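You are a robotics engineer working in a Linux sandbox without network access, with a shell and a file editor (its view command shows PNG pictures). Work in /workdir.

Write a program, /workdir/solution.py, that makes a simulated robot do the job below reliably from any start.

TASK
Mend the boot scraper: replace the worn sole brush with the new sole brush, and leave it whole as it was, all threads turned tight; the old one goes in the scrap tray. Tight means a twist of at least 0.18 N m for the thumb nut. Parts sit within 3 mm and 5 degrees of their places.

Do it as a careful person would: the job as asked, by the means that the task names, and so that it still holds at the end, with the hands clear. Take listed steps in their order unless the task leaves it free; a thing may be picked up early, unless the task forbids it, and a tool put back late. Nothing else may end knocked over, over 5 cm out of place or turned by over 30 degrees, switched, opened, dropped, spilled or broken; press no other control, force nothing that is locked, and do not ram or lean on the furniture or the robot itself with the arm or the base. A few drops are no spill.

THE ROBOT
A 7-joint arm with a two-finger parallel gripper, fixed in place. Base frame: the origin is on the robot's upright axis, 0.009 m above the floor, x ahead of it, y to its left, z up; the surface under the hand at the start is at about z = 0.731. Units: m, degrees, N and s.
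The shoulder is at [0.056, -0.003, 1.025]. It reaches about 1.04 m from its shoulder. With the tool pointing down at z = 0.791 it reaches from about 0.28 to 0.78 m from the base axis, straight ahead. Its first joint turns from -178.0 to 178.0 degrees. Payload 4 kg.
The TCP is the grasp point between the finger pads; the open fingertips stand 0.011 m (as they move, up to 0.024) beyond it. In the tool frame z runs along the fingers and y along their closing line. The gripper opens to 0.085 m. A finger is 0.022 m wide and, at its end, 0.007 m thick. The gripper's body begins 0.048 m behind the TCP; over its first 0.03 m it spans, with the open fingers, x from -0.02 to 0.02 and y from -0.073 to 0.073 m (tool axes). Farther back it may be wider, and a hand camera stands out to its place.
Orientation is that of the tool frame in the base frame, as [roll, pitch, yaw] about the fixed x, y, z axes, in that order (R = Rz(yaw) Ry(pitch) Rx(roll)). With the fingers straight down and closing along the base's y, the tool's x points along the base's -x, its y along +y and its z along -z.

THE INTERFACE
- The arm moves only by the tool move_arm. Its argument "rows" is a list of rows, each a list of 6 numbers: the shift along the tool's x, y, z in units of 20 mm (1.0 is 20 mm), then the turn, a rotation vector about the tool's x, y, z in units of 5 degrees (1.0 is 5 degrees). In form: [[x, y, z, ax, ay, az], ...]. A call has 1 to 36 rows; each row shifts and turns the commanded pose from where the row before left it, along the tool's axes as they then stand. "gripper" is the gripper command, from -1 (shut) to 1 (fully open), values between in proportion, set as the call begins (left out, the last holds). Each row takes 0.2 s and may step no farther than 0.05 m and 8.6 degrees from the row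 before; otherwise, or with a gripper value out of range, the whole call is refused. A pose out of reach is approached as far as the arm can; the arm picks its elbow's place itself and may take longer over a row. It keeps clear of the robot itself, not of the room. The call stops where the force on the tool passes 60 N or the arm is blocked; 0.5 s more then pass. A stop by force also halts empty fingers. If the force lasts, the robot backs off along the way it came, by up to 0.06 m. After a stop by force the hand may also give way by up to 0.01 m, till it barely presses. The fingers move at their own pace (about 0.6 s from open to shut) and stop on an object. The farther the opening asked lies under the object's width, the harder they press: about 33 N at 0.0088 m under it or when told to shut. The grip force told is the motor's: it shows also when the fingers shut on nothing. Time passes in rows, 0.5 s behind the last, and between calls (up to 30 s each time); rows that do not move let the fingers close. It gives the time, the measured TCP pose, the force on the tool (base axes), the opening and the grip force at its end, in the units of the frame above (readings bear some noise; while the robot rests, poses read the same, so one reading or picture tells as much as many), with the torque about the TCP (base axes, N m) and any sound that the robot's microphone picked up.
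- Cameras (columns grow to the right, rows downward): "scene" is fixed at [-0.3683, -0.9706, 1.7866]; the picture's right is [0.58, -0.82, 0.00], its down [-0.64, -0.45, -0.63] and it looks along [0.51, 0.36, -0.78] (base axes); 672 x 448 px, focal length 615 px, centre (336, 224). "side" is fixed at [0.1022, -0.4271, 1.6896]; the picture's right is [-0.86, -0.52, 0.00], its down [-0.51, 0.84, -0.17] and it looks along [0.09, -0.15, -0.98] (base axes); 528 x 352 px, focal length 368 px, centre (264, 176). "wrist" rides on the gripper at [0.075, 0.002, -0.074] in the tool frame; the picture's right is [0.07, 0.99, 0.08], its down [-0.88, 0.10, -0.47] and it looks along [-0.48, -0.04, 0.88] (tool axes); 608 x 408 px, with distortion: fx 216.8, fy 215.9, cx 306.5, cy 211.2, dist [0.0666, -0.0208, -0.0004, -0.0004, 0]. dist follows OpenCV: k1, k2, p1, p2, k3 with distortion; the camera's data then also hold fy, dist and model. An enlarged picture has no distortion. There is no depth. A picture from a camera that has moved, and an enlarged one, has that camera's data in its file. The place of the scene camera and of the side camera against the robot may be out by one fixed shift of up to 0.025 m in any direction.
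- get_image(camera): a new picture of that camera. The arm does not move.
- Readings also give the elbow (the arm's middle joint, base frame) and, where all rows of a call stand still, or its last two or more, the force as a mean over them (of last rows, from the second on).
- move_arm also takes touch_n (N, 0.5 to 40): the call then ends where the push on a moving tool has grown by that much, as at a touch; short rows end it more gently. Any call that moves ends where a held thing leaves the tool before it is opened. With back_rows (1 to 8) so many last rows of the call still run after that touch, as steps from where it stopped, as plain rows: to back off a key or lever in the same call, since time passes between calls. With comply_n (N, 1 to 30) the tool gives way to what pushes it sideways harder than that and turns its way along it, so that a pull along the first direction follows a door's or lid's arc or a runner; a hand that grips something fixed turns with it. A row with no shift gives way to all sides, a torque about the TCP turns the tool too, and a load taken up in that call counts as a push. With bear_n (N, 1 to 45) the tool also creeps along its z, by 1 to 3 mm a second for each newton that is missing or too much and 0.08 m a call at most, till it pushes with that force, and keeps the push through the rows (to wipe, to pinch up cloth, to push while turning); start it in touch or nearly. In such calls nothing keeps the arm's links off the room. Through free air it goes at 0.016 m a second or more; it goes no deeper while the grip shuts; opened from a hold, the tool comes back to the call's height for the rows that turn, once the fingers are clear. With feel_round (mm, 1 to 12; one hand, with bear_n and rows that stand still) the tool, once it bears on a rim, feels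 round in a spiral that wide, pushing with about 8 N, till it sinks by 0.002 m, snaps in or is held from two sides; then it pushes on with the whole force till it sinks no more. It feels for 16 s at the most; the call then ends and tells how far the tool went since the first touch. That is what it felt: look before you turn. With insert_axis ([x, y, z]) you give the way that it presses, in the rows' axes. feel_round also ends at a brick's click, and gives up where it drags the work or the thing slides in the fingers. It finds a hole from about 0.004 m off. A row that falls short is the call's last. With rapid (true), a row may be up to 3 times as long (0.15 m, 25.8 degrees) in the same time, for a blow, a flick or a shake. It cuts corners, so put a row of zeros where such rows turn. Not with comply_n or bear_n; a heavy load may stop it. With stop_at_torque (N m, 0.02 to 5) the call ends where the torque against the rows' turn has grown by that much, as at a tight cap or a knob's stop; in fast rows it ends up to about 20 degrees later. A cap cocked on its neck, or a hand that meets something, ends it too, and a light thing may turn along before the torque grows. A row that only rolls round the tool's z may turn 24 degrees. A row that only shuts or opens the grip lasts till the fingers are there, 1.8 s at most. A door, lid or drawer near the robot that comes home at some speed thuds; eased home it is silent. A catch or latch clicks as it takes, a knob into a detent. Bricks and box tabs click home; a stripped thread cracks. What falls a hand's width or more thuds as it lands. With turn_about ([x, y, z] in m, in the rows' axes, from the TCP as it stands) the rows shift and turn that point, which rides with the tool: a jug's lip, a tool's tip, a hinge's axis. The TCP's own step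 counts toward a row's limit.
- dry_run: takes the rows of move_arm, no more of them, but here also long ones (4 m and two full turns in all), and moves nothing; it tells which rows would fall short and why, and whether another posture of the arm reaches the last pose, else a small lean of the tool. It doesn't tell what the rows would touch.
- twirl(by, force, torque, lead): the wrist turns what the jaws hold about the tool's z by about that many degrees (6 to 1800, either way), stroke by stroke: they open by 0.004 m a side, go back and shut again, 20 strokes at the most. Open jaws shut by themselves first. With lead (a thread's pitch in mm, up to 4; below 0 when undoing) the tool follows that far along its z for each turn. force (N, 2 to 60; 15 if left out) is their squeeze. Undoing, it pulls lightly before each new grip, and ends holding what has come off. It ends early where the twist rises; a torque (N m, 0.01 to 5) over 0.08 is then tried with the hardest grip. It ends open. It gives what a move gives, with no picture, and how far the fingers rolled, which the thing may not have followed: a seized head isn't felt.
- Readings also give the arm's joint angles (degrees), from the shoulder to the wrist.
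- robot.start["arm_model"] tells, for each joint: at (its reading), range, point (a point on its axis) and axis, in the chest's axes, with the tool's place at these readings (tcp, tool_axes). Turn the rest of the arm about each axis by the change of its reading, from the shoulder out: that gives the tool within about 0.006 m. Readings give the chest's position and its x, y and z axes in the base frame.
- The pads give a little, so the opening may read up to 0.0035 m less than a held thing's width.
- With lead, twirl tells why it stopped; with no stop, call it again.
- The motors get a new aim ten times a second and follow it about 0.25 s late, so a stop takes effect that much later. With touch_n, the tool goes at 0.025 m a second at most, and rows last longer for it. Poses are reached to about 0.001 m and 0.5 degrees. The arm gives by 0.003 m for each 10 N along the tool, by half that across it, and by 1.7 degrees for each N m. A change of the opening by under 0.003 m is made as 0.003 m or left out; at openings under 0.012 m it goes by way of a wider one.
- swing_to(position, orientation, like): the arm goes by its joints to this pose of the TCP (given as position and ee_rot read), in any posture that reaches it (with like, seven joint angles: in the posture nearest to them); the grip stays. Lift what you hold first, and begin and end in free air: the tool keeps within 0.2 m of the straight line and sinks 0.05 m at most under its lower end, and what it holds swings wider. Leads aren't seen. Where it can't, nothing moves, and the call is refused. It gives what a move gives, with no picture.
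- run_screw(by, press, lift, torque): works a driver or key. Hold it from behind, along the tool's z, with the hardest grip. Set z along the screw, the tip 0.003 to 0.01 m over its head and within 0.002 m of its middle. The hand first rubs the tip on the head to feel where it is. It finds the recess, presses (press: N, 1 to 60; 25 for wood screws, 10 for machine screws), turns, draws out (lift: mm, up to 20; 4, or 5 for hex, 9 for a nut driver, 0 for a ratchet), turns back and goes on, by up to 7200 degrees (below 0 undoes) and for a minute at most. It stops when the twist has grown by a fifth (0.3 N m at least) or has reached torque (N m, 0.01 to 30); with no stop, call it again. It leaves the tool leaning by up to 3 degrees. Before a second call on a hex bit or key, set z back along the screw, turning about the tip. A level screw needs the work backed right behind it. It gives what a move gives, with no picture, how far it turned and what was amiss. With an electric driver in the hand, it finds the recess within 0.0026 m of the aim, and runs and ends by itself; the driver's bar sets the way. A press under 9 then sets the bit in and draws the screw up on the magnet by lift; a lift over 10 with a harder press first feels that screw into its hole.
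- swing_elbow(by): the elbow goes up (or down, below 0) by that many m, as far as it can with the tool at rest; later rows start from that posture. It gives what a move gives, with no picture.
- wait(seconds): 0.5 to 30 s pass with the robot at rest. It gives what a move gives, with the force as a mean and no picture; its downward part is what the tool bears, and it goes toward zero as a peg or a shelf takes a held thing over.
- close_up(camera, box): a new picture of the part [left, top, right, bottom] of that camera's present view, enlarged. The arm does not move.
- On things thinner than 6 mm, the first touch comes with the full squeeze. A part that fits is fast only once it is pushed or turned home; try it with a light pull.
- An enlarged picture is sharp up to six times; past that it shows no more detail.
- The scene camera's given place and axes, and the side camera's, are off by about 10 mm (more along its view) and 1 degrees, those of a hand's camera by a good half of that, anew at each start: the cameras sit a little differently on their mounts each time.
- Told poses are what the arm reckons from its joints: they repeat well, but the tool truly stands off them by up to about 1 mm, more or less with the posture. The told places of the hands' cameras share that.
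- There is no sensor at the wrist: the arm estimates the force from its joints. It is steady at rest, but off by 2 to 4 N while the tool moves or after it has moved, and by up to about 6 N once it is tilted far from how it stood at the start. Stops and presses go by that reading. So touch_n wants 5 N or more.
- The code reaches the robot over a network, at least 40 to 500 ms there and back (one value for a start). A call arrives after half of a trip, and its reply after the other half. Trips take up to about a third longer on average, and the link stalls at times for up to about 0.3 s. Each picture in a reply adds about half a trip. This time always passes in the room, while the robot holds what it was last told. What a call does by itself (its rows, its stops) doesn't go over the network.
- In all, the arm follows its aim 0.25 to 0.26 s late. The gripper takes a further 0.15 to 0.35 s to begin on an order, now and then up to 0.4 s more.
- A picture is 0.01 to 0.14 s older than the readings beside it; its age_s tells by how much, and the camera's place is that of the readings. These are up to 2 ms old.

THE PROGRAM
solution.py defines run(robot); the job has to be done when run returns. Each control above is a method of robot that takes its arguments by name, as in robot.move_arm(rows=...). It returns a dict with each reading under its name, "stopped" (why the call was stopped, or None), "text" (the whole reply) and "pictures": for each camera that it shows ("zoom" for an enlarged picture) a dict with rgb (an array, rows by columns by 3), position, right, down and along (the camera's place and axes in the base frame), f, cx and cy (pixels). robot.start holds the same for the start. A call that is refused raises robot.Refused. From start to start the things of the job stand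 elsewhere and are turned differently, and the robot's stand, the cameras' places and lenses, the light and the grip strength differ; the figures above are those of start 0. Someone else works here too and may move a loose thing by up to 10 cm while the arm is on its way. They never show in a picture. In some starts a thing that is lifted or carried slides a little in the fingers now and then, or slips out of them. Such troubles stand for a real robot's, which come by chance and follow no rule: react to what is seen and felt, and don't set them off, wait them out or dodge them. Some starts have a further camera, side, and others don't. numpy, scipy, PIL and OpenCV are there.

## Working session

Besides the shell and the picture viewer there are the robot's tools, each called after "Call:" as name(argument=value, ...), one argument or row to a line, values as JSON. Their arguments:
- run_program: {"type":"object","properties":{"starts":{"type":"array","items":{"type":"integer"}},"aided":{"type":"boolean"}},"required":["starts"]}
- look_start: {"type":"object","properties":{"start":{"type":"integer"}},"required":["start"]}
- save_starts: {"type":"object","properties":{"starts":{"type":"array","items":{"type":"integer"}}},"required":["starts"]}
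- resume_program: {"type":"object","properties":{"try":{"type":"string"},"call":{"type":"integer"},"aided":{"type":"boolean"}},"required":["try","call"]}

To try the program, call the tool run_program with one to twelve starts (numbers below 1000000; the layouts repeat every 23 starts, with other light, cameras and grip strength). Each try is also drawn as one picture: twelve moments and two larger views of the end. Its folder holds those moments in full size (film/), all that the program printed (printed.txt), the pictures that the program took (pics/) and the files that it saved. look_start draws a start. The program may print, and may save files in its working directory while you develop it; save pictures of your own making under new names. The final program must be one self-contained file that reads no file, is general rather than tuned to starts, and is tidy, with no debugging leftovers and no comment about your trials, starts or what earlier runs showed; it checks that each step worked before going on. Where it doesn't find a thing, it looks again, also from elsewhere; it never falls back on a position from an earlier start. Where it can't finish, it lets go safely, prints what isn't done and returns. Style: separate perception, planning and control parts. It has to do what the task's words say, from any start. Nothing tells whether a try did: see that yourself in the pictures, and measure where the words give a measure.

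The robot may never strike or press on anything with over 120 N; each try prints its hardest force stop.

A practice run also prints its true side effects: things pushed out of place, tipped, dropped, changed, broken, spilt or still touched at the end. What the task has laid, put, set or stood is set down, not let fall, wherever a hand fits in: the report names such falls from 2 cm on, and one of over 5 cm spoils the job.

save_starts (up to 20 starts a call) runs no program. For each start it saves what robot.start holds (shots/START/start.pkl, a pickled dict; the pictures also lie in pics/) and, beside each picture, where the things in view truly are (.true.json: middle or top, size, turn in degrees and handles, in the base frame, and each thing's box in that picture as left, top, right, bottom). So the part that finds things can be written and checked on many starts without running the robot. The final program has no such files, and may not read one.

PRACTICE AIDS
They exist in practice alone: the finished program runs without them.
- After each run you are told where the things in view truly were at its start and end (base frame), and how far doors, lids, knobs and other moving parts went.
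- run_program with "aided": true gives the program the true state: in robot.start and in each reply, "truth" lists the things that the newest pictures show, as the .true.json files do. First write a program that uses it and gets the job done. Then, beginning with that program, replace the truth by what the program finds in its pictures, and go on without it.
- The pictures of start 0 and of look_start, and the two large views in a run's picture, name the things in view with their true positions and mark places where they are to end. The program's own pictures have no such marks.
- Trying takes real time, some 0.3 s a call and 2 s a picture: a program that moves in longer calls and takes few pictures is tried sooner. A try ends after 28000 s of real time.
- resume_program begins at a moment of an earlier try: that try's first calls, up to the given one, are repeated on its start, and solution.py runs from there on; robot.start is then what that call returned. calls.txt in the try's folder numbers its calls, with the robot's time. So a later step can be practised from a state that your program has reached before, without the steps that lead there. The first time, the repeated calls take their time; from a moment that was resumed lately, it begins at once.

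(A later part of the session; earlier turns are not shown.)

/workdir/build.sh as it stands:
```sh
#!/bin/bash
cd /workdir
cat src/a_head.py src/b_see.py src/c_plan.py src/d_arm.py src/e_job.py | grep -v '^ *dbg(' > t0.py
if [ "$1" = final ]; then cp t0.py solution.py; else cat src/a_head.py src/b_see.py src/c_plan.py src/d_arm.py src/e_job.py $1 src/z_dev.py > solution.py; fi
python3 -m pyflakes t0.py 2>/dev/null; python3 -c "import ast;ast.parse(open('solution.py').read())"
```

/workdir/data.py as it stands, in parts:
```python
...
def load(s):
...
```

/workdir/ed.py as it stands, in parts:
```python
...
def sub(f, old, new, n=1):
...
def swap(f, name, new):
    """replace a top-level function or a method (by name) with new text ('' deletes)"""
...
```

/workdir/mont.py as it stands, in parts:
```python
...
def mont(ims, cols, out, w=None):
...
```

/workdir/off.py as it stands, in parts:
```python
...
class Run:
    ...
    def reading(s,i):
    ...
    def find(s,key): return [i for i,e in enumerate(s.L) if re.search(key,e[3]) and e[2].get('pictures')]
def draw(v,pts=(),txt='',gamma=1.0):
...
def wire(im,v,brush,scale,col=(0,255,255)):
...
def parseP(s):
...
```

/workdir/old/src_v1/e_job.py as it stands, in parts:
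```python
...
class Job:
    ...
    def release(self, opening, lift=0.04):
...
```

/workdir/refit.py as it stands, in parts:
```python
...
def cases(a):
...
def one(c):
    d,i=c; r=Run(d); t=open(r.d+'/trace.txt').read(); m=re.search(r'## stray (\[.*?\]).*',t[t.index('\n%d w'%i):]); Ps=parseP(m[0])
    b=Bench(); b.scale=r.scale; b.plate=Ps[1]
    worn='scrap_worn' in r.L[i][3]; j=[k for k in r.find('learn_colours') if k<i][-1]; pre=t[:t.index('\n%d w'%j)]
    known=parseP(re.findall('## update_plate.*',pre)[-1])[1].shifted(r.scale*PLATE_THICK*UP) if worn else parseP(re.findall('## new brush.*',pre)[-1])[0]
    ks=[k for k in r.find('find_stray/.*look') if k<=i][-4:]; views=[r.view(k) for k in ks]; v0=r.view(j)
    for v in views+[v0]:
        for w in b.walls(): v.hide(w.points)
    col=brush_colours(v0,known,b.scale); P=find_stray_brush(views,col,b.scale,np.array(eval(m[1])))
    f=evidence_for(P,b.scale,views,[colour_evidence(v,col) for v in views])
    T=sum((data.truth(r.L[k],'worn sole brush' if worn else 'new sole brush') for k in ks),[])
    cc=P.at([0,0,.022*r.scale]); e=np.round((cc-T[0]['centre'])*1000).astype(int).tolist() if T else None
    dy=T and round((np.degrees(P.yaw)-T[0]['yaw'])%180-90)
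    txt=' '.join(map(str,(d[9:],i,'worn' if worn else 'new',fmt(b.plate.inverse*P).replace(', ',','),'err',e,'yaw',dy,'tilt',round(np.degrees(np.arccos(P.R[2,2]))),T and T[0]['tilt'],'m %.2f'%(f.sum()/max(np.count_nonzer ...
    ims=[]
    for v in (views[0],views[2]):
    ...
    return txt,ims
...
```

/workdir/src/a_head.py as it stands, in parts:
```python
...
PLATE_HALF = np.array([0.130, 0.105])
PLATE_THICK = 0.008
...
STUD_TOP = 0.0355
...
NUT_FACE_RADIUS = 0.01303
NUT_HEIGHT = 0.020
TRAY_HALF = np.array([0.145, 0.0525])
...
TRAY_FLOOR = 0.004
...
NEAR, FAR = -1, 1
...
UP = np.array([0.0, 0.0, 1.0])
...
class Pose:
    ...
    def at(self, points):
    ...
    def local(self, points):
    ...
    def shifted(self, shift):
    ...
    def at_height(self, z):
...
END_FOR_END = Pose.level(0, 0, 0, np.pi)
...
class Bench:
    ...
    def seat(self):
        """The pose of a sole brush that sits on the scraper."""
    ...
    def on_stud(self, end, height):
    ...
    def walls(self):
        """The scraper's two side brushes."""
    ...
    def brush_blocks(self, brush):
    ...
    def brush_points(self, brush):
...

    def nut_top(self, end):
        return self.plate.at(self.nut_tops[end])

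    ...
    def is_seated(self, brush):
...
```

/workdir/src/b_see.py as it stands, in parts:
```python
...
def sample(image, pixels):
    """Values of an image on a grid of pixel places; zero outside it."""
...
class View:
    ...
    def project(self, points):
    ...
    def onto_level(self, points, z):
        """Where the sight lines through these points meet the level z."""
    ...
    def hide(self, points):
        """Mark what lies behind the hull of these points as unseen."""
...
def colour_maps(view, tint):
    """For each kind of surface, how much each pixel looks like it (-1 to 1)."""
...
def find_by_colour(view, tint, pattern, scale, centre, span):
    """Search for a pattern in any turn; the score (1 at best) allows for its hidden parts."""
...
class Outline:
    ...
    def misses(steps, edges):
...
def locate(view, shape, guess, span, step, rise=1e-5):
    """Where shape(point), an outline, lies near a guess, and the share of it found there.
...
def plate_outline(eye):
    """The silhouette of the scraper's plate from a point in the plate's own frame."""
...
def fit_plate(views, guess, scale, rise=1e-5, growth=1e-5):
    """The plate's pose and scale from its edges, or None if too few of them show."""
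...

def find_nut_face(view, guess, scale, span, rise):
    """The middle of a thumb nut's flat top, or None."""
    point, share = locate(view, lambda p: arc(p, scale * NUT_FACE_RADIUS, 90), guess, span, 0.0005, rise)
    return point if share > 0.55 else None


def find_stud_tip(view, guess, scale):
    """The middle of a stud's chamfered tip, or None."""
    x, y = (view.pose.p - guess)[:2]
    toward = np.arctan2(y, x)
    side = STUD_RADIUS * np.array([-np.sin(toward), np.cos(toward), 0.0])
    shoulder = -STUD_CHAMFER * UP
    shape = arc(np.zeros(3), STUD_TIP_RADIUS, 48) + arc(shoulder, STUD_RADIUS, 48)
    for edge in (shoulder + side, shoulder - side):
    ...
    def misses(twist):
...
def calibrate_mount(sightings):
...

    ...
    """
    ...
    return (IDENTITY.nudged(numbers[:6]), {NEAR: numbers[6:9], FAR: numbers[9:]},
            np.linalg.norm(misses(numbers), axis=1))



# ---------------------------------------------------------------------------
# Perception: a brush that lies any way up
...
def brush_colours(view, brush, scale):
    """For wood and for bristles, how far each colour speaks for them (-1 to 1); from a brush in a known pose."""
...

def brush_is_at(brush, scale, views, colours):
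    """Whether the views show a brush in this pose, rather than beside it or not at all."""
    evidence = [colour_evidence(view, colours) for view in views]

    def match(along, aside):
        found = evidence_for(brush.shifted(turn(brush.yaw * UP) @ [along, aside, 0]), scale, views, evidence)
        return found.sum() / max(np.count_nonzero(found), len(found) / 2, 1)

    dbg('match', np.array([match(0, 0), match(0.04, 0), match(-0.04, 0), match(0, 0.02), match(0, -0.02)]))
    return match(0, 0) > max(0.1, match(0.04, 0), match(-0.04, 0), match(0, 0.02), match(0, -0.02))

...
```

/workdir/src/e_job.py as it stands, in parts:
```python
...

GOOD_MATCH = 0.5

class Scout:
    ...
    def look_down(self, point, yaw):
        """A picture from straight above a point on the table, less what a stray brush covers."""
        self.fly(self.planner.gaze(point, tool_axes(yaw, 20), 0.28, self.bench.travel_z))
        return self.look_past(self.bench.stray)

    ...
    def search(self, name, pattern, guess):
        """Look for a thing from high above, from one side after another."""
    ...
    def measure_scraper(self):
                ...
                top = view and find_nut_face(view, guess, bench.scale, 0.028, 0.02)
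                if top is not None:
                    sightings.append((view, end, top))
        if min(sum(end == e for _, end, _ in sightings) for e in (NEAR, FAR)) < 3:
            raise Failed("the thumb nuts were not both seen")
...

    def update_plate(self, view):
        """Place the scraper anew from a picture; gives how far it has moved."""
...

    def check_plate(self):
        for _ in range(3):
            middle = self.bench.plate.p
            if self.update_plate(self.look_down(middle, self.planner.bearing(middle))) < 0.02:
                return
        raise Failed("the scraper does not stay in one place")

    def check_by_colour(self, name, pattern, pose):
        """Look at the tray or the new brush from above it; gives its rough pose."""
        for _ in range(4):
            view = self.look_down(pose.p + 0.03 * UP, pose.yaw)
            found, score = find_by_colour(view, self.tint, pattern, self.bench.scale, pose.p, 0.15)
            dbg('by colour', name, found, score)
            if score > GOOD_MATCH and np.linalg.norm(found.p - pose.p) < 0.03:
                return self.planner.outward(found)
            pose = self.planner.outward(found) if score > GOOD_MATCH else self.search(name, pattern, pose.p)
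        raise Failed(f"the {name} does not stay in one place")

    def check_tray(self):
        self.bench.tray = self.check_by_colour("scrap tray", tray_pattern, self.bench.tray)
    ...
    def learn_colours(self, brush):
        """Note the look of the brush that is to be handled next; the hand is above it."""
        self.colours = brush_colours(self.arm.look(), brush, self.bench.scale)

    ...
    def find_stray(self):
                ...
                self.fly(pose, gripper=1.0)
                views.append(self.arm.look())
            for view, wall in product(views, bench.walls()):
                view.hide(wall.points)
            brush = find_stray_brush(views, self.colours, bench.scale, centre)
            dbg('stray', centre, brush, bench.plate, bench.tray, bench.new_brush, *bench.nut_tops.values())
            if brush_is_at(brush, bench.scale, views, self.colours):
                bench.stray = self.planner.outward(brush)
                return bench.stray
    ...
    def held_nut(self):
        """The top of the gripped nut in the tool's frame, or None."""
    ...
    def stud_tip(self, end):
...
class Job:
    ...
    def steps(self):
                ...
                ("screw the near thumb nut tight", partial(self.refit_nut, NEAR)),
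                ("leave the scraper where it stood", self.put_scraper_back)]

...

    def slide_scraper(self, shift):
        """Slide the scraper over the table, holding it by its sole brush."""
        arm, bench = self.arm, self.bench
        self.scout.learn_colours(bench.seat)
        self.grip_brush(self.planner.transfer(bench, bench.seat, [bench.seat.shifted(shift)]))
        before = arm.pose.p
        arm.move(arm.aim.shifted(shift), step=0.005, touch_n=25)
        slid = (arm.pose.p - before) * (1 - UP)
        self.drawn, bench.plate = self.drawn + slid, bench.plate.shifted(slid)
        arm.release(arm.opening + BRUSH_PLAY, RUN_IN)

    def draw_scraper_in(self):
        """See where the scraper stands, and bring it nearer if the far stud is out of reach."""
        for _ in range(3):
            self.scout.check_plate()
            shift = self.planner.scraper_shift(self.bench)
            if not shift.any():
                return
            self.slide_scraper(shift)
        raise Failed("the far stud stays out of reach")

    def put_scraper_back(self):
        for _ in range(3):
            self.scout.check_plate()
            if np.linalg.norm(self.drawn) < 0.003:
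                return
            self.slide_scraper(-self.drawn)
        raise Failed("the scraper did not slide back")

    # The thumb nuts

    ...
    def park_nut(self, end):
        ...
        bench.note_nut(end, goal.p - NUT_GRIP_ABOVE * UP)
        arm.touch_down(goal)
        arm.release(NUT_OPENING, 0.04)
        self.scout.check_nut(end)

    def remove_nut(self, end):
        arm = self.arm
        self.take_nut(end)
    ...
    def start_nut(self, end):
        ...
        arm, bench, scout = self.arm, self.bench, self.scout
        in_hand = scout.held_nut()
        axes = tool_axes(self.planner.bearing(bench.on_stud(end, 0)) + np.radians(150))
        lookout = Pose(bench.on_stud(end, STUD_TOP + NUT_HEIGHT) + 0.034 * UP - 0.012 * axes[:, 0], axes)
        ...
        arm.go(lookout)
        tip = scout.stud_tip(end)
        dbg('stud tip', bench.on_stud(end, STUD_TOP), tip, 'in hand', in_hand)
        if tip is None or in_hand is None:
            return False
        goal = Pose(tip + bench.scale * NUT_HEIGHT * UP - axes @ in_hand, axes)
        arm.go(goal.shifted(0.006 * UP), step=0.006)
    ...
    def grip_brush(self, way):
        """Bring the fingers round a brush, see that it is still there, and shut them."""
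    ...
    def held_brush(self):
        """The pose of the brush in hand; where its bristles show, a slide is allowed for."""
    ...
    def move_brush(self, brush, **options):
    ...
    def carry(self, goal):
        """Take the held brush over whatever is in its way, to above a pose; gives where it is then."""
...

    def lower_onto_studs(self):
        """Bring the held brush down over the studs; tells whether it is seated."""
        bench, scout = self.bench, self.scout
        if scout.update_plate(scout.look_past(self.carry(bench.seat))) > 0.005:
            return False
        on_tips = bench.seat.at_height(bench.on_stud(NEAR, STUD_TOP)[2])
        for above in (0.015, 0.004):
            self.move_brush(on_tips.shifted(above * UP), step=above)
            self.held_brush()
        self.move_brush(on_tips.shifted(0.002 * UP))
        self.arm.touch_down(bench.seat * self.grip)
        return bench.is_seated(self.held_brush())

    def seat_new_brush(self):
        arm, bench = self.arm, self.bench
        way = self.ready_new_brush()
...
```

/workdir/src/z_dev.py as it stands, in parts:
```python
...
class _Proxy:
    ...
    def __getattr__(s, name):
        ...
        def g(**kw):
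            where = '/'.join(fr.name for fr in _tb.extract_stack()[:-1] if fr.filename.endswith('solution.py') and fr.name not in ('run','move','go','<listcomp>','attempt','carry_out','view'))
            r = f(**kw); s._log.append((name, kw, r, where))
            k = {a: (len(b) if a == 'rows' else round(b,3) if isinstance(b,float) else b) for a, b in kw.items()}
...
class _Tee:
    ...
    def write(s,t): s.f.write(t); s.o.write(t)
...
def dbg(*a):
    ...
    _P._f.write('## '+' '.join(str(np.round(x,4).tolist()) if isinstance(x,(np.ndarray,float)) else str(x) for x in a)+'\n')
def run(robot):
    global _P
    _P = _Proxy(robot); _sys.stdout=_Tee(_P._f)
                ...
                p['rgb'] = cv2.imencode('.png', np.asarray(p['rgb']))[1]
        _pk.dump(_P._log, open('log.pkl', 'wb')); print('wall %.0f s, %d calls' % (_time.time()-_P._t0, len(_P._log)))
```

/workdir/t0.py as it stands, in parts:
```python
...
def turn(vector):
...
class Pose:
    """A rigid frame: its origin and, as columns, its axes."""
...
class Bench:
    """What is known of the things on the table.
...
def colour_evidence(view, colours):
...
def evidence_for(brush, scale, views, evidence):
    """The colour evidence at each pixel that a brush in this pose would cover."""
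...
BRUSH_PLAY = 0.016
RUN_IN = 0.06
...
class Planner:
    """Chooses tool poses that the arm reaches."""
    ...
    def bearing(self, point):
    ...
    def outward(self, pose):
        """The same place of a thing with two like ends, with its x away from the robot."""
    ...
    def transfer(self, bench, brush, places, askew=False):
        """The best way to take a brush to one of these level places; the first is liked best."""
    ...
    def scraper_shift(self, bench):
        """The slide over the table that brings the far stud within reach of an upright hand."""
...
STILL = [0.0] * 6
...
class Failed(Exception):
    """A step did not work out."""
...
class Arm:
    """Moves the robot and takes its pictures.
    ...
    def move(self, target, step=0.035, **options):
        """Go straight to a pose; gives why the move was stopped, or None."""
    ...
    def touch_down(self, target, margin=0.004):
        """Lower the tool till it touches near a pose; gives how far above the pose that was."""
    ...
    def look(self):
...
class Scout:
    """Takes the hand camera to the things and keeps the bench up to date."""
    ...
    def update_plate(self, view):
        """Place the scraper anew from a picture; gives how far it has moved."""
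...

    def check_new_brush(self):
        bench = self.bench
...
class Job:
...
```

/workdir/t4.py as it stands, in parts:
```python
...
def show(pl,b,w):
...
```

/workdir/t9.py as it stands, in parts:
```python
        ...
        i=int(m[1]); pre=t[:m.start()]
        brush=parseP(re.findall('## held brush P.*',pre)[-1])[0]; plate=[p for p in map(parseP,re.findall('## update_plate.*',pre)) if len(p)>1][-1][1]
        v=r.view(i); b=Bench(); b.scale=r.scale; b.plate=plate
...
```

```bash
cd /workdir && cp -r src old/src_v3 && python3 - <<'E'
from ed import *
sub('e_job.py','GOOD_MATCH = 0.5','GOOD_MATCH = 0.43')
# ground
sub('a_head.py','''    def nut_top(self, end):''','''    def ground(self, points):
        """The height of the table, the plate or the tray's floor under each point."""
        rises = [thick * np.all(abs(pose.local(points)[..., :2]) < self.scale * half - 0.004, axis=-1)
                 for pose, half, thick in ((self.plate, PLATE_HALF, PLATE_THICK), (self.tray, TRAY_HALF, TRAY_FLOOR))]
        return self.table_z + self.scale * np.max(rises, axis=0)

    def above_ground(self, brush):
        points = self.brush_points(brush)
        return brush.shifted(max((self.ground(points) - points[:, 2]).max(), 0) * UP)

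    def nut_top(self, end):''')
sub('b_see.py','''def find_nut_face(''','''def plate_is_at(view, tint, plate, scale):
    """Whether green gives way to something else across the plate's ends and sides, where they show."""
    outline = plate_outline(plate.local(view.pose.p) / scale)
    across = 0.004 * np.cross(UP, outline.along)
    pairs = plate.at(scale * np.array([outline.points + across, outline.points - across]))
    inside, outside = sample(colour_maps(view, tint)["green"], view.project(pairs))
    seen, ends = inside * outside != 0, abs(outline.along[:, 1]) > 0.5
    return all(part.sum() < 5 or (inside - outside)[part].mean() > 0.45 for part in (seen & ends, seen & ~ends))


def find_nut_face(''')
swap('b_see.py','find_nut_face','''
def find_nut_face(view, guess, scale, span, rise):
    """The middle of a thumb nut's flat top, or None; if need be it is sought at other heights too."""
    def fit(z):
        face = partial(arc, radius=scale * NUT_FACE_RADIUS, count=90)
        return locate(view, face, view.onto_level(guess, z), span, 0.0005, rise)

    for lifts in ([0.0], [-0.018, -0.009, 0.009, 0.018]):
        point, share = max((fit(guess[2] + lift) for lift in lifts), key=lambda found: found[1])
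        if share > 0.55:
            return point
    return None
''')
sub('b_see.py','''np.linalg.norm(misses(numbers), axis=1))



''','''np.linalg.norm(misses(numbers), axis=1))


''')
swap('e_job.py','look_past','''
    def look_past(self, brush=None, blocks=()):
        """A picture less what a brush and other blocks cover."""
        view = self.arm.look()
        for block in [*blocks, *(self.bench.brush_blocks(brush) if brush else [])]:
            view.hide(block.points)
        return view
''')
swap('e_job.py','update_plate','')
swap('e_job.py','check_plate','''
    def check_plate(self):
        """Place the scraper anew from above it."""
        bench = self.bench
        for _ in range(4):
            last = bench.plate
            view = self.look_down(last.p, self.planner.bearing(last.p))
            rough = last
            if not plate_is_at(view, self.tint, last, bench.scale):
                rough, score = find_by_colour(view, self.tint, plate_pattern, bench.scale, last.p, 0.15)
                rough = rough if score > GOOD_MATCH else self.search("boot scraper", plate_pattern, last.p)
                rough = rough if np.cos(rough.yaw - last.yaw) > 0 else rough * END_FOR_END
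            fitted = fit_plate([view], rough, bench.scale)
            dbg('update_plate', rough, 0.0, fitted and fitted[0])
            bench.plate = fitted[0] if fitted else rough
            if fitted and np.linalg.norm(bench.plate.p - last.p) < 0.02:
                return
        raise Failed("the scraper's edges were not seen")
''')
sub('e_job.py','brush_colours(self.arm.look(), brush, self.bench.scale)','brush_colours(self.look_past(blocks=self.bench.walls()), brush, self.bench.scale)')
sub('e_job.py','''                views.append(self.arm.look())
            for view, wall in product(views, bench.walls()):
                view.hide(wall.points)
''','''                views.append(self.look_past(blocks=bench.walls()))
''')
sub('e_job.py','bench.stray = self.planner.outward(brush)','bench.stray = self.planner.outward(bench.above_ground(brush))')
sub('e_job.py','''            if top is not None:
                return top
        raise Failed("the thumb nut was not found")''','''            if top is not None:
                return view.onto_level(top, bench.ground(top) + bench.scale * NUT_HEIGHT)
        raise Failed("the thumb nut was not found")''')
swap('e_job.py','slide_scraper','''
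    def slide_scraper(self, shift):
        """Slide the scraper over the table, holding it by its sole brush and easing its weight."""
        arm, bench = self.arm, self.bench
        self.scout.learn_colours(bench.seat)
        self.grip_brush(self.planner.transfer(bench, bench.seat, [bench.seat.shifted(shift)]))
        stood, eased = bench.plate, arm.aim.shifted(0.003 * UP)
        arm.move(eased)
        arm.move(eased.shifted(shift), step=0.005, touch_n=30)
        arm.release(arm.opening + BRUSH_PLAY, RUN_IN)
        bench.plate = stood.shifted(shift)
        self.scout.check_plate()
        self.drawn = self.drawn + bench.plate.p - stood.p
''')
swap('e_job.py','draw_scraper_in','''
    def draw_scraper_in(self):
        """See where the scraper stands, and bring it nearer if the far stud is out of reach."""
        self.scout.check_plate()
        for _ in range(3):
            shift = self.planner.scraper_shift(self.bench)
            if not shift.any():
                return
            self.slide_scraper(shift)
        raise Failed("the far stud stays out of reach")
''')
swap('e_job.py','put_scraper_back','''
    def put_scraper_back(self):
        self.scout.check_plate()
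        for _ in range(2):
            if np.linalg.norm(self.drawn) > 0.007:
                self.slide_scraper(-self.drawn)
        if np.linalg.norm(self.drawn) > 0.03:
            raise Failed("the scraper did not slide back")
''')
sub('e_job.py','''        tip = scout.stud_tip(end)
        dbg('stud tip', bench.on_stud(end, STUD_TOP), tip, 'in hand', in_hand)
        if tip is None or in_hand is None:
            return False
''','''        tip, in_hand = scout.stud_tip(end), scout.held_nut()
        dbg('stud tip', bench.on_stud(end, STUD_TOP), tip, 'in hand', as_taken, in_hand)
        if any(point is None for point in (tip, as_taken, in_hand)) or np.linalg.norm(in_hand - as_taken) > 0.0012:
            return False
''')
sub('e_job.py','        in_hand = scout.held_nut()\n        axes','        as_taken = scout.held_nut()\n        axes')
sub('e_job.py','''        arm.touch_down(goal)
        still_in_hand = scout.held_nut()
        dbg('on stud', arm.pose.p - goal.p, still_in_hand)
        if still_in_hand is None or np.linalg.norm(still_in_hand - in_hand) > 0.002:
            return False
''','''        arm.move(goal.shifted(-0.007 * UP), step=0.001, touch_n=6)
        dbg('on stud', arm.pose.p - goal.p)
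''')
swap('e_job.py','lower_onto_studs','''
    def lower_onto_studs(self):
        """Bring the held brush down over the studs; tells whether it is seated."""
        bench, scout = self.bench, self.scout
        view = scout.look_past(self.carry(bench.seat), bench.walls())
        if not plate_is_at(view, scout.tint, bench.plate, bench.scale):
            return False
        on_tips = bench.seat.at_height(bench.on_stud(NEAR, STUD_TOP)[2])
        for above in (0.015, 0.004):
            self.move_brush(on_tips.shifted(above * UP), step=0.005, touch_n=10)
            self.held_brush()
        self.move_brush(on_tips.shifted(0.002 * UP))
        self.arm.touch_down(bench.seat * self.grip)
        return bench.is_seated(self.held_brush())
''')
E
./build.sh; grep -h -B1 -A3 "## stud tip" runs/018_start17/trace.txt | cut -c1-200 | head -40
```

```text
(no output)
```

```bash
cd /workdir && grep -h "## stud tip\|## on stud" runs/018_*/trace.txt | sed -e 's/.*in hand/H/' | paste - - | cut -c1-150; grep -n "put_scraper_back" runs/018_start7/trace.txt | head -2 | cut -c1-120;  grep -n "put_scraper_back" runs/018_start12/trace.txt | head -1 | cut -c1-120
```

```text
H [-0.0001, -0.0006, 0.009]	## on stud [0.0004, -0.0005, -0.0057] [0.0003, -0.0008, 0.0055]
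H [0.0006, -0.0008, 0.009]	## on stud [0.0, -0.0007, -0.0022] [0.0006, -0.0006, 0.009]
H [0.0004, -0.0006, 0.009]	## on stud [-0.0, -0.0004, -0.0053] [0.0003, -0.0006, 0.0057]
H [0.001, -0.0007, 0.009]	## on stud [0.0001, 0.0, -0.0014] [0.0011, -0.0006, 0.009]
H [-0.0002, 0.0001, 0.009]	## on stud [0.0004, 0.0001, -0.0015] [-0.0005, 0.0003, 0.009]
H [0.0, 0.0004, 0.009]	## on stud [-0.0, -0.0005, -0.0005] [0.0007, 0.0003, 0.009]
H [-0.0002, 0.0002, 0.009]	## on stud [0.0002, 0.0002, -0.0033] [-0.0015, 0.0001, 0.009]
H [0.0004, 0.0002, 0.009]	## on stud [-0.0001, 0.0012, -0.001] [0.0003, -0.0, 0.009]
H [-0.0, 0.0001, 0.009]	## on stud [0.0005, 0.0002, -0.0013] [0.0001, 0.0002, 0.009]
H [0.0006, 0.0, 0.009]	## on stud [0.0008, -0.0004, -0.0025] [-0.0002, 0.0006, 0.009]
H [-0.0013, 0.0002, 0.009]	## on stud [0.0005, -0.0, -0.0027] [-0.0026, 0.0004, 0.009]
H [-0.0014, 0.0004, 0.009]	## on stud [-0.0001, 0.0002, -0.0027] [-0.0038, 0.0005, 0.009]
H [-0.0001, 0.0006, 0.009]	## on stud [0.0004, -0.0005, -0.0014] [-0.0005, 0.0004, 0.009]
H [-0.0002, -0.0002, 0.009]	H [-0.0006, -0.0004, 0.009]
## on stud [0.0007, -0.0001, -0.003] [-0.0002, -0.0002, 0.009]	H [-0.0, 0.0002, 0.009]
## on stud [0.0001, 0.0002, -0.0031] [-0.0001, -0.0003, 0.009]	H [0.0001, 0.0005, 0.009]
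## on stud [-0.0, -0.0001, -0.0033] [-0.001, 0.0004, 0.009]	H [0.0007, 0.0003, 0.009]
## on stud [-0.0004, -0.0004, -0.0027] [-0.0005, 0.0003, 0.009]	H [0.0004, -0.0005, 0.009]
## on stud [-0.0004, -0.0003, -0.0029] [0.0006, -0.0004, 0.009]	H [0.0006, -0.0004, 0.009]
## on stud [-0.0002, -0.0001, -0.0028] [0.0005, -0.0001, 0.009]	
318:207 w872 put_scraper_back/check_plate/look_down/fly/travel/rise/send move_arm {'rows': 2} t934.0 [0.1839, -0.5045, 0
319:208 w873 put_scraper_back/check_plate/look_down/fly/travel/send move_arm {'rows': 9} t936.4 [0.2242, -0.5325, 0.9265
396:255 w1239 put_scraper_back/check_plate/look_down/fly/travel/rise/send move_arm {'rows': 2} t1320.2 [0.1071, -0.54, 0
```

```bash
cd /workdir && python3 - <<'E'
from ed import *
sub('z_dev.py',"r = f(**kw); s._log.append((name, kw, r, where))","r = (_HOOK(s._r, name, kw, where) if '_HOOK' in globals() else None) or f(**kw); s._log.append((name, kw, r, where))")
sub('z_dev.py','''def run(robot):
    global _P''','''def _flat(x): return ('Pose',x.p,x.R) if isinstance(x,Pose) else dict(x) if isinstance(x,dict) else x
def _unflat(x): return Pose(*x[1:]) if isinstance(x,tuple) else x
_SNAPS=[]; _attempt=Job.attempt; _init=Job.__init__; _steps=Job.steps
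def _snap_attempt(s,name,step):
    def stp():
        _SNAPS.append(dict(call=len(_P._log)-1,name=name,bench={k:_flat(v) for k,v in vars(s.bench).items()},tint=s.scout.tint,colours=s.scout.colours,mount=_flat(s.arm.mount),drawn=s.drawn,planner={k:_flat(v) for k,v in vars(s.planner).items()},pos=s.arm.reading['position']))
        _P._f.write('@@ %s\\n'%name); step()
    return _attempt(s,name,stp)
Job.attempt=_snap_attempt
if 'STATES' in globals():
    import zlib as _z
    def _resume(s,robot):
        r=robot.move_arm(rows=[STILL]); r=dict(r,pictures=robot.get_image(camera='wrist')['pictures']); robot.start=r
        S=min(_pk.loads(_z.decompress(bytes.fromhex(STATES))),key=lambda S:np.linalg.norm(np.subtract(S['pos'],r['position'])))
        s.planner=Planner.__new__(Planner); vars(s.planner).update({k:_unflat(v) for k,v in S['planner'].items()})
        s.arm=Arm(robot,s.planner); s.bench=Bench(); vars(s.bench).update({k:_unflat(v) for k,v in S['bench'].items()})
        s.scout=Scout(s.arm,s.planner,s.bench); s.troubles=(Failed,robot.Refused); s.drawn=S['drawn']; s.sighting=s.grip=None
        s.arm.mount=_unflat(S['mount']); s.scout.tint=S['tint']; s.scout.colours=S['colours'] and {k:v.astype(float) for k,v in S['colours'].items()}; s._from=S['name']
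    Job.__init__=_resume
    Job.steps=lambda s:(lambda L:L[([n for n,_ in L]+[s._from]).index(s._from)%len(L):])(_steps(s))
def run(robot):
    global _P''')
sub('z_dev.py',"_pk.dump(_P._log, open('log.pkl', 'wb'));","_pk.dump(_P._log, open('log.pkl', 'wb')); _pk.dump(_SNAPS, open('snaps.pkl', 'wb'));")
sub('z_dev.py',"'attempt','carry_out','view')","'attempt','carry_out','view','stp','_snap_attempt','<genexpr>','<lambda>')")
E
cat > mkstate.py <<'E'
# mkstate.py RUN:call ... > x_state.py   (call as listed by '@@' marks: the last call before the mark)
import sys,pickle,zlib,numpy as np
out=[]
for a in sys.argv[1:]:
    d,c=a.split(':'); S=[s for s in pickle.load(open(f'runs/{d}/snaps.pkl','rb')) if s['call']==int(c)][0]
    S['colours']=S['colours'] and {k:v.astype(np.float16) for k,v in S['colours'].items()}; out.append(S)
print('STATES=%r'%zlib.compress(pickle.dumps(out)).hex())
E
cat > x1.py <<'E'

Job.steps=lambda s:[("find",s.scout.survey),("draw",s.draw_scraper_in),("back",s.put_scraper_back)]
E
./build.sh x1.py
```

```text
(no output)
```

Call:
run_program(
  starts=[7,12,14,18],
  aided=true,
)

```text
start 7: the program ran to its end; ended at 107 s after 96 calls; force stops 0; side effects: none; picture: runs/019_start7/film.png
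truly, at the start (base frame, m): boot scraper middle [0.256, -0.642, 0.791], turned -156.0 degrees; new sole brush middle [0.05, -0.705, 0.764], turned -126.0 degrees; thumb nut middle [0.215, -0.552, 0.778], turned 82.0 degrees; thumb nut middle [0.297, -0.733, 0.777], turned -156.0 degrees; worn sole brush middle [0.256, -0.642, 0.771], turned -156.0 degrees; scrap tray top [0.388, -0.484, 0.746], turned -138.0 degrees; long stud middle [0.498, -0.228, 0.765], turned -167.0 degrees; short stud middle [0.542, -0.218, 0.763], turned -167.0 degrees; short stud middle [0.586, -0.208, 0.763], turned -167.0 degrees; stud holder middle [0.586, -0.208, 0.75], turned -167.0 degrees; cricket shoe middle [0.72, -0.297, 0.84], turned -139.0 degrees; long stud middle [0.63, -0.198, 0.765], turned -167.0 degrees
truly, at the end (base frame, m): boot scraper middle [0.256, -0.642, 0.791], turned -156.0 degrees; new sole brush middle [0.05, -0.705, 0.764], turned -126.0 degrees; thumb nut middle [0.215, -0.552, 0.778], turned 82.0 degrees; thumb nut middle [0.297, -0.733, 0.777], turned -156.0 degrees; worn sole brush middle [0.256, -0.642, 0.771], turned -156.0 degrees; scrap tray top [0.388, -0.484, 0.746], turned -138.0 degrees; scrap tray middle [0.388, -0.484, 0.756], turned -138.0 degrees; nozzle middle [0.013, -0.881, 0.779], turned -169.0 degrees; leaflet middle [0.519, -0.82, 0.869], turned -129.0 degrees; drip cup middle [-0.094, -0.844, 0.751], turned -124.0 degrees; long stud middle [0.498, -0.228, 0.765], turned -167.0 degrees
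Could not draw: the brush is not where it should be.
Could not draw: the brush is not where it should be.
Could not draw: the brush is not where it should be.
Could not draw: the brush is not where it should be.
Could not draw: the brush is not where it should be.
Could not draw: the brush is not where it should be.
Not done: draw; back.
wall 77 s, 97 calls

start 12: the program ran to its end; ended at 137 s after 96 calls; force stops 0; side effects: none; picture: runs/019_start12/film.png
truly, at the start (base frame, m): boot scraper middle [0.197, -0.65, 0.781], turned -139.0 degrees; new sole brush middle [-0.015, -0.709, 0.753], turned -128.0 degrees; thumb nut middle [0.131, -0.575, 0.767], turned -139.0 degrees; thumb nut middle [0.263, -0.725, 0.769], turned -67.0 degrees; worn sole brush middle [0.197, -0.65, 0.761], turned -139.0 degrees; scrap tray top [0.329, -0.508, 0.736], turned -136.0 degrees; scrap tray middle [0.329, -0.508, 0.745], turned -136.0 degrees; long stud middle [0.506, -0.329, 0.755], turned -121.0 degrees; short stud middle [0.529, -0.29, 0.752], turned -121.0 degrees
truly, at the end (base frame, m): boot scraper middle [0.197, -0.65, 0.781], turned -139.0 degrees; new sole brush middle [-0.015, -0.709, 0.753], turned -128.0 degrees; thumb nut middle [0.131, -0.575, 0.767], turned -139.0 degrees; thumb nut middle [0.263, -0.725, 0.769], turned -67.0 degrees; worn sole brush middle [0.197, -0.65, 0.761], turned -139.0 degrees; scrap tray top [0.329, -0.508, 0.736], turned -136.0 degrees; scrap tray middle [0.329, -0.508, 0.745], turned -136.0 degrees; nozzle middle [-0.067, -0.892, 0.766], turned -168.0 degrees; leaflet middle [0.362, -0.917, 0.855], turned -149.0 degrees; drip cup middle [-0.239, -0.794, 0.741], turned -86.0 degrees
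Could not draw: the brush is not where it should be.
Could not draw: the brush is not where it should be.
Could not draw: the brush is not where it should be.
Could not draw: the brush is not where it should be.
Could not draw: the brush is not where it should be.
Could not draw: the brush is not where it should be.
Not done: draw; back.
wall 90 s, 97 calls

start 14: the program ran to its end; ended at 130 s after 98 calls; force stops 0; side effects: none; picture: runs/019_start14/film.png
truly, at the start (base frame, m): boot scraper middle [0.524, -0.42, 0.789], turned -121.0 degrees; new sole brush middle [0.403, -0.606, 0.761], turned -86.0 degrees; thumb nut middle [0.438, -0.367, 0.777], turned 63.0 degrees; thumb nut middle [0.61, -0.472, 0.777], turned -6.0 degrees; worn sole brush middle [0.524, -0.42, 0.769], turned -121.0 degrees; scrap tray top [0.547, -0.22, 0.744], turned -120.0 degrees; long stud middle [0.565, 0.022, 0.763], turned -86.0 degrees; short stud middle [0.562, 0.067, 0.76], turned -86.0 degrees; short stud middle [0.559, 0.111, 0.76], turned -86.0 degrees; stud holder middle [0.559, 0.111, 0.748], turned -86.0 degrees; long stud middle [0.556, 0.156, 0.763], turned -86.0 degrees; cricket shoe middle [0.701, 0.121, 0.838], turned -103.0 degrees
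truly, at the end (base frame, m): boot scraper middle [0.524, -0.42, 0.789], turned -121.0 degrees; new sole brush middle [0.403, -0.606, 0.761], turned -86.0 degrees; thumb nut middle [0.438, -0.367, 0.777], turned 63.0 degrees; thumb nut middle [0.61, -0.472, 0.777], turned -6.0 degrees; worn sole brush middle [0.524, -0.42, 0.769], turned -121.0 degrees; scrap tray top [0.547, -0.22, 0.744], turned -120.0 degrees; scrap tray middle [0.547, -0.22, 0.754], turned -120.0 degrees; nozzle middle [0.444, -0.704, 0.776], turned -46.0 degrees; leaflet middle [0.843, -0.414, 0.868], turned -114.0 degrees; air tube middle [0.498, -0.78, 0.815], turned -111.0 degrees; long stud middle [0.565, 0.022, 0.763], turned -86.0 degrees; drip cup middle [0.35, -0.784, 0.748], turned -123.0 degrees
Could not draw: the brush is not where it should be.
Could not draw: the brush is not where it should be.
Could not draw: the brush is not where it should be.
Could not draw: the brush is not where it should be.
Could not draw: the brush is not where it should be.
Could not draw: the brush is not where it should be.
Not done: draw; back.
wall 87 s, 99 calls

start 18: the program ran to its end; ended at 118 s after 96 calls; force stops 0; side effects: none; picture: runs/019_start18/film.png
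truly, at the start (base frame, m): boot scraper middle [0.537, -0.429, 0.792], turned -95.0 degrees; new sole brush middle [0.417, -0.615, 0.766], turned -88.0 degrees; thumb nut middle [0.442, -0.421, 0.779], turned -95.0 degrees; thumb nut middle [0.631, -0.437, 0.779], turned -95.0 degrees; worn sole brush middle [0.537, -0.429, 0.773], turned -95.0 degrees; scrap tray top [0.492, -0.225, 0.749], turned -96.0 degrees; scrap tray middle [0.492, -0.225, 0.758], turned -96.0 degrees; long stud middle [0.442, 0.005, 0.768], turned -69.0 degrees; short stud middle [0.426, 0.047, 0.766], turned -69.0 degrees
truly, at the end (base frame, m): boot scraper middle [0.537, -0.429, 0.792], turned -95.0 degrees; new sole brush middle [0.417, -0.615, 0.766], turned -88.0 degrees; thumb nut middle [0.442, -0.421, 0.779], turned -95.0 degrees; thumb nut middle [0.631, -0.437, 0.779], turned -95.0 degrees; worn sole brush middle [0.537, -0.429, 0.773], turned -95.0 degrees; scrap tray middle [0.492, -0.225, 0.758], turned -96.0 degrees; leaflet middle [0.787, -0.494, 0.877], turned -92.0 degrees; nozzle middle [0.483, -0.762, 0.78], turned -59.0 degrees; air tube middle [0.528, -0.827, 0.82], turned -93.0 degrees; long stud middle [0.442, 0.005, 0.768], turned -69.0 degrees; drip cup middle [0.45, -0.848, 0.753], turned -54.0 degrees
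Could not draw: the brush is not where it should be.
Could not draw: the brush is not where it should be.
Could not draw: the brush is not where it should be.
Could not draw: the brush is not where it should be.
Could not draw: the brush is not where it should be.
Could not draw: the brush is not where it should be.
Not done: draw; back.
wall 82 s, 97 calls
```

```bash
cd /workdir && grep -h "## match" runs/019_*/trace.txt | awk 'NR%6==1' && cat > t10.py <<'E'
# collect confirm_brush cases -> cases.pkl
from off import *; import pickle,sys
C=[]
for d in sorted(sum((glob.glob(g) for g in sys.argv[1:]),[])):
    try: r=Run(d)
    except Exception: continue
    t=open(r.d+'/trace.txt').read(); n=0
    for m in re.finditer(r'\n(\d+) w\d+ (\S+) get_image.*\n(?:   TRUE.*\n)*## match',t):
        i=int(m[1]); pre=t[:m.start()]
        plate=[p for p in map(parseP,re.findall('## update_plate.*',pre)) if len(p)>1][-1][1]
        P=parseP(re.findall('## way.*',pre)[-1])[0] if 'grip_brush' in m[2] else parseP(re.findall('## held brush P.*',pre)[-1])[0]
        j=[k for k in r.find('learn_colours') if k<i][-1]; pre2=t[:t.index('\n%d w'%j)]
        new='check_new_brush' in r.L[j][3]
        pl2=[p for p in map(parseP,re.findall('## update_plate.*',pre2)) if len(p)>1][-1][1]
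        known=parseP(re.findall('## new brush.*',pre2)[-1])[0] if new else pl2.shifted(r.scale*PLATE_THICK*UP)
        if 'slide' in m[2]:
            n+=1
            if n>2: continue
        if new and sum(c['d']==d and c['new'] for c in C)>1 and 'lay' not in m[2]: continue
        C.append(dict(d=d,i=i,w=m[2],new=new,v=r.view(i),v0=r.view(j),P=P,known=known,plate=plate,pl2=pl2,scale=r.scale))
pickle.dump(C,open('cases.pkl','wb')); print(len(C))
E
python3 t10.py 'runs/01[89]_*' && cat > t11.py <<'E'
from off import *; import pickle,sys
ims=[]
for c in pickle.load(open('cases.pkl','rb')):
    b=Bench(); b.scale=s=c['scale']; v,v0,P=c['v'],c['v0'],c['P']
    b.plate=c['pl2']
    for w in b.walls(): v0.hide(w.points)
    b.plate=c['plate']
    for w in b.walls(): v.hide(w.points)
    col=brush_colours(v0,c['known'],s); ev=[colour_evidence(v,col)]
    def match(a,y):
        f=evidence_for(P.shifted(turn(P.yaw*UP)@[a,y,0]),s,[v],ev); return f.sum()/max(np.count_nonzero(f),len(f)/2,1)
    M=np.array([match(0,0),match(.04,0),match(-.04,0),match(0,.02),match(0,-.02)]); ok=M[0]>max(.1,*M[1:])
    if not c['new'] and 'put_' not in c['w'] or M[0]<max(.2,*M[1:]+.1): print(c['d'][5:],c['i'],c['w'][:14],c['w'][-15:],np.round(M,2),'' if ok else 'BAD')
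    if not ok and len(ims)<12 and (not ims or last!=c['d']):
        last=c['d']; e=ev[0]; ims+=[cv2.resize(x,None,fx=.7,fy=.7) for x in (wire(draw(v0,gamma=.6),v0,c['known'],s),wire(draw(v,txt=c['d'],gamma=.6),v,P,s),(np.dstack([e[2],e[1],e[1]])*127+128).astype(np.uint8))]
if ims: mont.mont(ims,3,'v/a.png')
E
python3 t11.py
```

```text
## match [0.8042, 0.8454, 0.5395, 0.1105, 0.2014]
## match [0.8378, 0.8841, 0.7672, 0.1901, 0.1657]
## match [0.8162, 0.8658, 0.5865, 0.1177, 0.1207]
## match [0.8026, 0.8552, 0.5745, 0.1427, 0.1296]
67
018_start10 85 scrap_worn_bru grip_brush/look [0.78 0.6  0.4  0.12 0.24] 
018_start10 100 scrap_worn_bru worn_brush/look [0.89 0.27 0.31 0.16 0.16] 
018_start10 162 seat_new_brush grip_brush/look [0.9  0.85 0.22 0.22 0.27] 
018_start12 38 remove_nut/tak grip_brush/look [0.8  0.84 0.54 0.21 0.32] BAD
018_start12 99 scrap_worn_bru grip_brush/look [0.77 0.67 0.42 0.18 0.26] 
018_start12 114 scrap_worn_bru worn_brush/look [0.89 0.31 0.31 0.22 0.2 ] 
018_start12 125 seat_new_brush grip_brush/look [0.89 0.79 0.3  0.13 0.21] 
018_start12 262 put_scraper_ba grip_brush/look [0.85 0.75 0.12 0.2  0.26] 
018_start13 84 scrap_worn_bru grip_brush/look [0.83 0.7  0.44 0.27 0.28] 
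018_start13 99 scrap_worn_bru worn_brush/look [0.9  0.28 0.4  0.2  0.16] 
018_start13 110 seat_new_brush grip_brush/look [-1.   -1.   -1.   -0.88 -1.  ] BAD
018_start13 127 seat_new_brush grip_brush/look [0.94 0.85 0.51 0.18 0.18] 
018_start13 155 seat_new_brush grip_brush/look [0.95 0.85 0.46 0.33 0.34] 
018_start13 206 seat_new_brush grip_brush/look [0.93 0.85 0.46 0.28 0.39] 
018_start14 60 remove_nut/tak grip_brush/look [0.81 0.87 0.75 0.35 0.31] BAD
018_start14 120 scrap_worn_bru grip_brush/look [0.81 0.74 0.69 0.36 0.3 ] 
018_start14 135 scrap_worn_bru worn_brush/look [0.89 0.32 0.42 0.22 0.17] 
018_start15 85 scrap_worn_bru grip_brush/look [0.84 0.76 0.45 0.23 0.35] 
018_start15 100 scrap_worn_bru worn_brush/look [0.94 0.35 0.52 0.26 0.2 ] 
018_start16 85 scrap_worn_bru grip_brush/look [0.84 0.75 0.67 0.34 0.38] 
018_start16 100 scrap_worn_bru worn_brush/look [0.9  0.32 0.37 0.23 0.13] 
018_start18 38 remove_nut/tak grip_brush/look [0.82 0.87 0.58 0.29 0.21] BAD
018_start18 100 scrap_worn_bru grip_brush/look [0.87 0.77 0.54 0.3  0.26] 
018_start18 115 scrap_worn_bru worn_brush/look [0.95 0.41 0.47 0.2  0.18] 
018_start20 84 scrap_worn_bru grip_brush/look [0.78 0.66 0.46 0.24 0.16] 
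018_start20 99 scrap_worn_bru worn_brush/look [0.89 0.32 0.36 0.17 0.19] 
018_start20 110 seat_new_brush grip_brush/look [0.93 0.89 0.33 0.23 0.1 ] 
018_start21 84 scrap_worn_bru grip_brush/look [0.83 0.68 0.5  0.26 0.35] 
018_start21 99 scrap_worn_bru worn_brush/look [0.89 0.31 0.4  0.22 0.21] 
018_start22 83 scrap_worn_bru grip_brush/look [0.87 0.77 0.58 0.38 0.4 ] 
018_start22 98 scrap_worn_bru worn_brush/look [0.91 0.35 0.37 0.18 0.22] 
018_start22 289 seat_new_brush grip_brush/look [ 0.71  0.72  0.48 -0.69 -0.25] BAD
018_start22 307 seat_new_brush grip_brush/look [ 0.96  0.98  0.65 -0.34 -0.15] BAD
018_start7 38 remove_nut/tak grip_brush/look [0.8  0.85 0.57 0.32 0.21] BAD
018_start7 98 scrap_worn_bru grip_brush/look [0.8  0.72 0.41 0.28 0.24] 
018_start7 115 scrap_worn_bru worn_brush/look [0.86 0.27 0.29 0.16 0.17] 
019_start12 38 draw_scraper_i grip_brush/look [0.8  0.84 0.54 0.22 0.31] BAD
019_start12 49 draw_scraper_i grip_brush/look [0.83 0.86 0.59 0.25 0.34] BAD
019_start14 40 draw_scraper_i grip_brush/look [0.84 0.88 0.77 0.37 0.32] BAD
019_start14 51 draw_scraper_i grip_brush/look [0.83 0.86 0.76 0.36 0.32] BAD
019_start18 38 draw_scraper_i grip_brush/look [0.82 0.86 0.58 0.27 0.24] BAD
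019_start18 49 draw_scraper_i grip_brush/look [0.83 0.87 0.63 0.28 0.25] BAD
019_start7 38 draw_scraper_i grip_brush/look [0.8  0.86 0.57 0.33 0.21] BAD
019_start7 49 draw_scraper_i grip_brush/look [0.8  0.84 0.57 0.28 0.24] BAD
```

View /workdir/v/a.png

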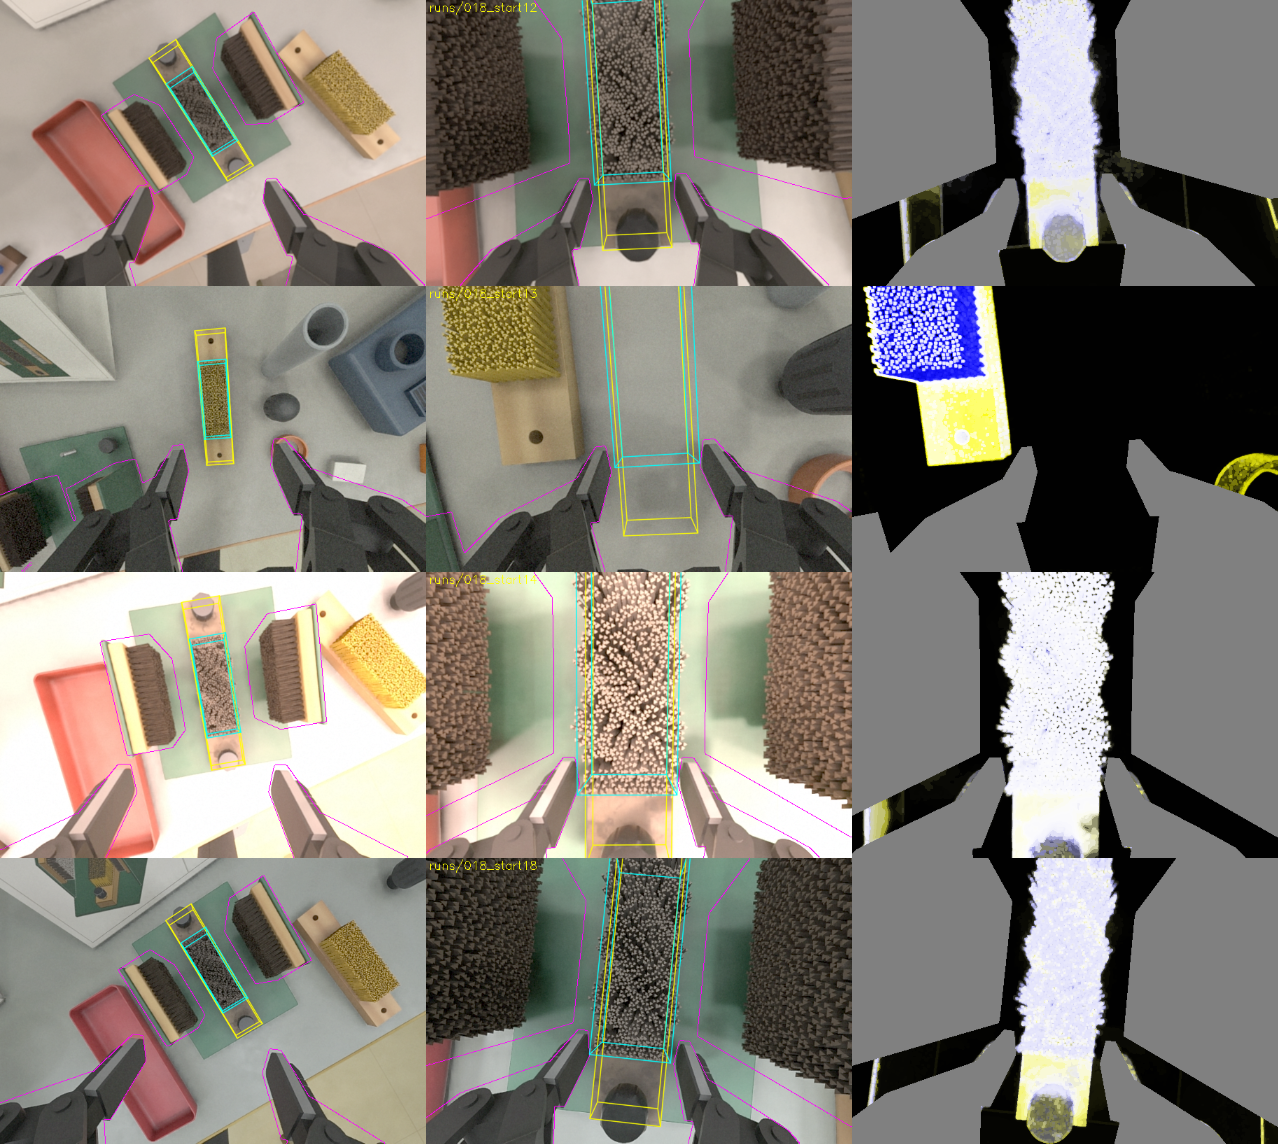

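```bash
cd /workdir && python3 - <<'E'
from ed import *
swap('b_see.py','brush_is_at','''
def brush_is_at(brush, scale, views, colours):
    """Whether the views show a brush in this pose, rather than beside it or not at all."""
    evidence = [colour_evidence(view, colours) for view in views]
    here, *beside = (evidence_for(brush.shifted(turn(brush.yaw * UP) @ [along, aside, 0]), scale, views, evidence)
                     for along, aside in ((0, 0), (0.04, 0), (-0.04, 0), (0, 0.02), (0, -0.02)))
    area = max(np.count_nonzero(here), len(here) / 2, 1)
    dbg('match', np.array([f.sum() / area for f in [here, *beside]]))
    return here.sum() > max(0.25 * area, *(found.sum() - 0.05 * area for found in beside))
''')
s=open('t11.py').read()
s=s.replace("return f.sum()/max(np.count_nonzero(f),len(f)/2,1)","g=evidence_for(P,s,[v],ev); return f.sum()/max(np.count_nonzero(g),len(g)/2,1)").replace("if not c['new'] and 'put_' not in c['w'] or M[0]<max(.2,*M[1:]+.1)","if M[0]<max(.7,*M[1:]+.12)").replace("    for w in b.walls(): v.hide(w.points)\n","")
open('t11.py','w').write(s)
E
./build.sh x1.py; python3 t11.py
```

```text
018_start13 110 seat_new_brush grip_brush/look [-1.   -0.73 -1.17 -0.84 -0.99] BAD
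018_start14 60 remove_nut/tak grip_brush/look [0.81 0.67 0.76 0.15 0.16] 
018_start14 120 scrap_worn_bru grip_brush/look [0.81 0.57 0.7  0.17 0.14] 
018_start14 198 seat_new_brush grip_brush/look [ 0.7   0.18  0.3  -0.01  0.08] 
018_start22 289 seat_new_brush grip_brush/look [ 0.61  0.45  0.44 -0.67 -0.51] 
018_start22 307 seat_new_brush grip_brush/look [ 0.83  0.6   0.74 -0.29 -0.59] 
019_start14 40 draw_scraper_i grip_brush/look [0.84 0.68 0.78 0.19 0.16] 
019_start14 51 draw_scraper_i grip_brush/look [0.83 0.67 0.77 0.18 0.16] 
```

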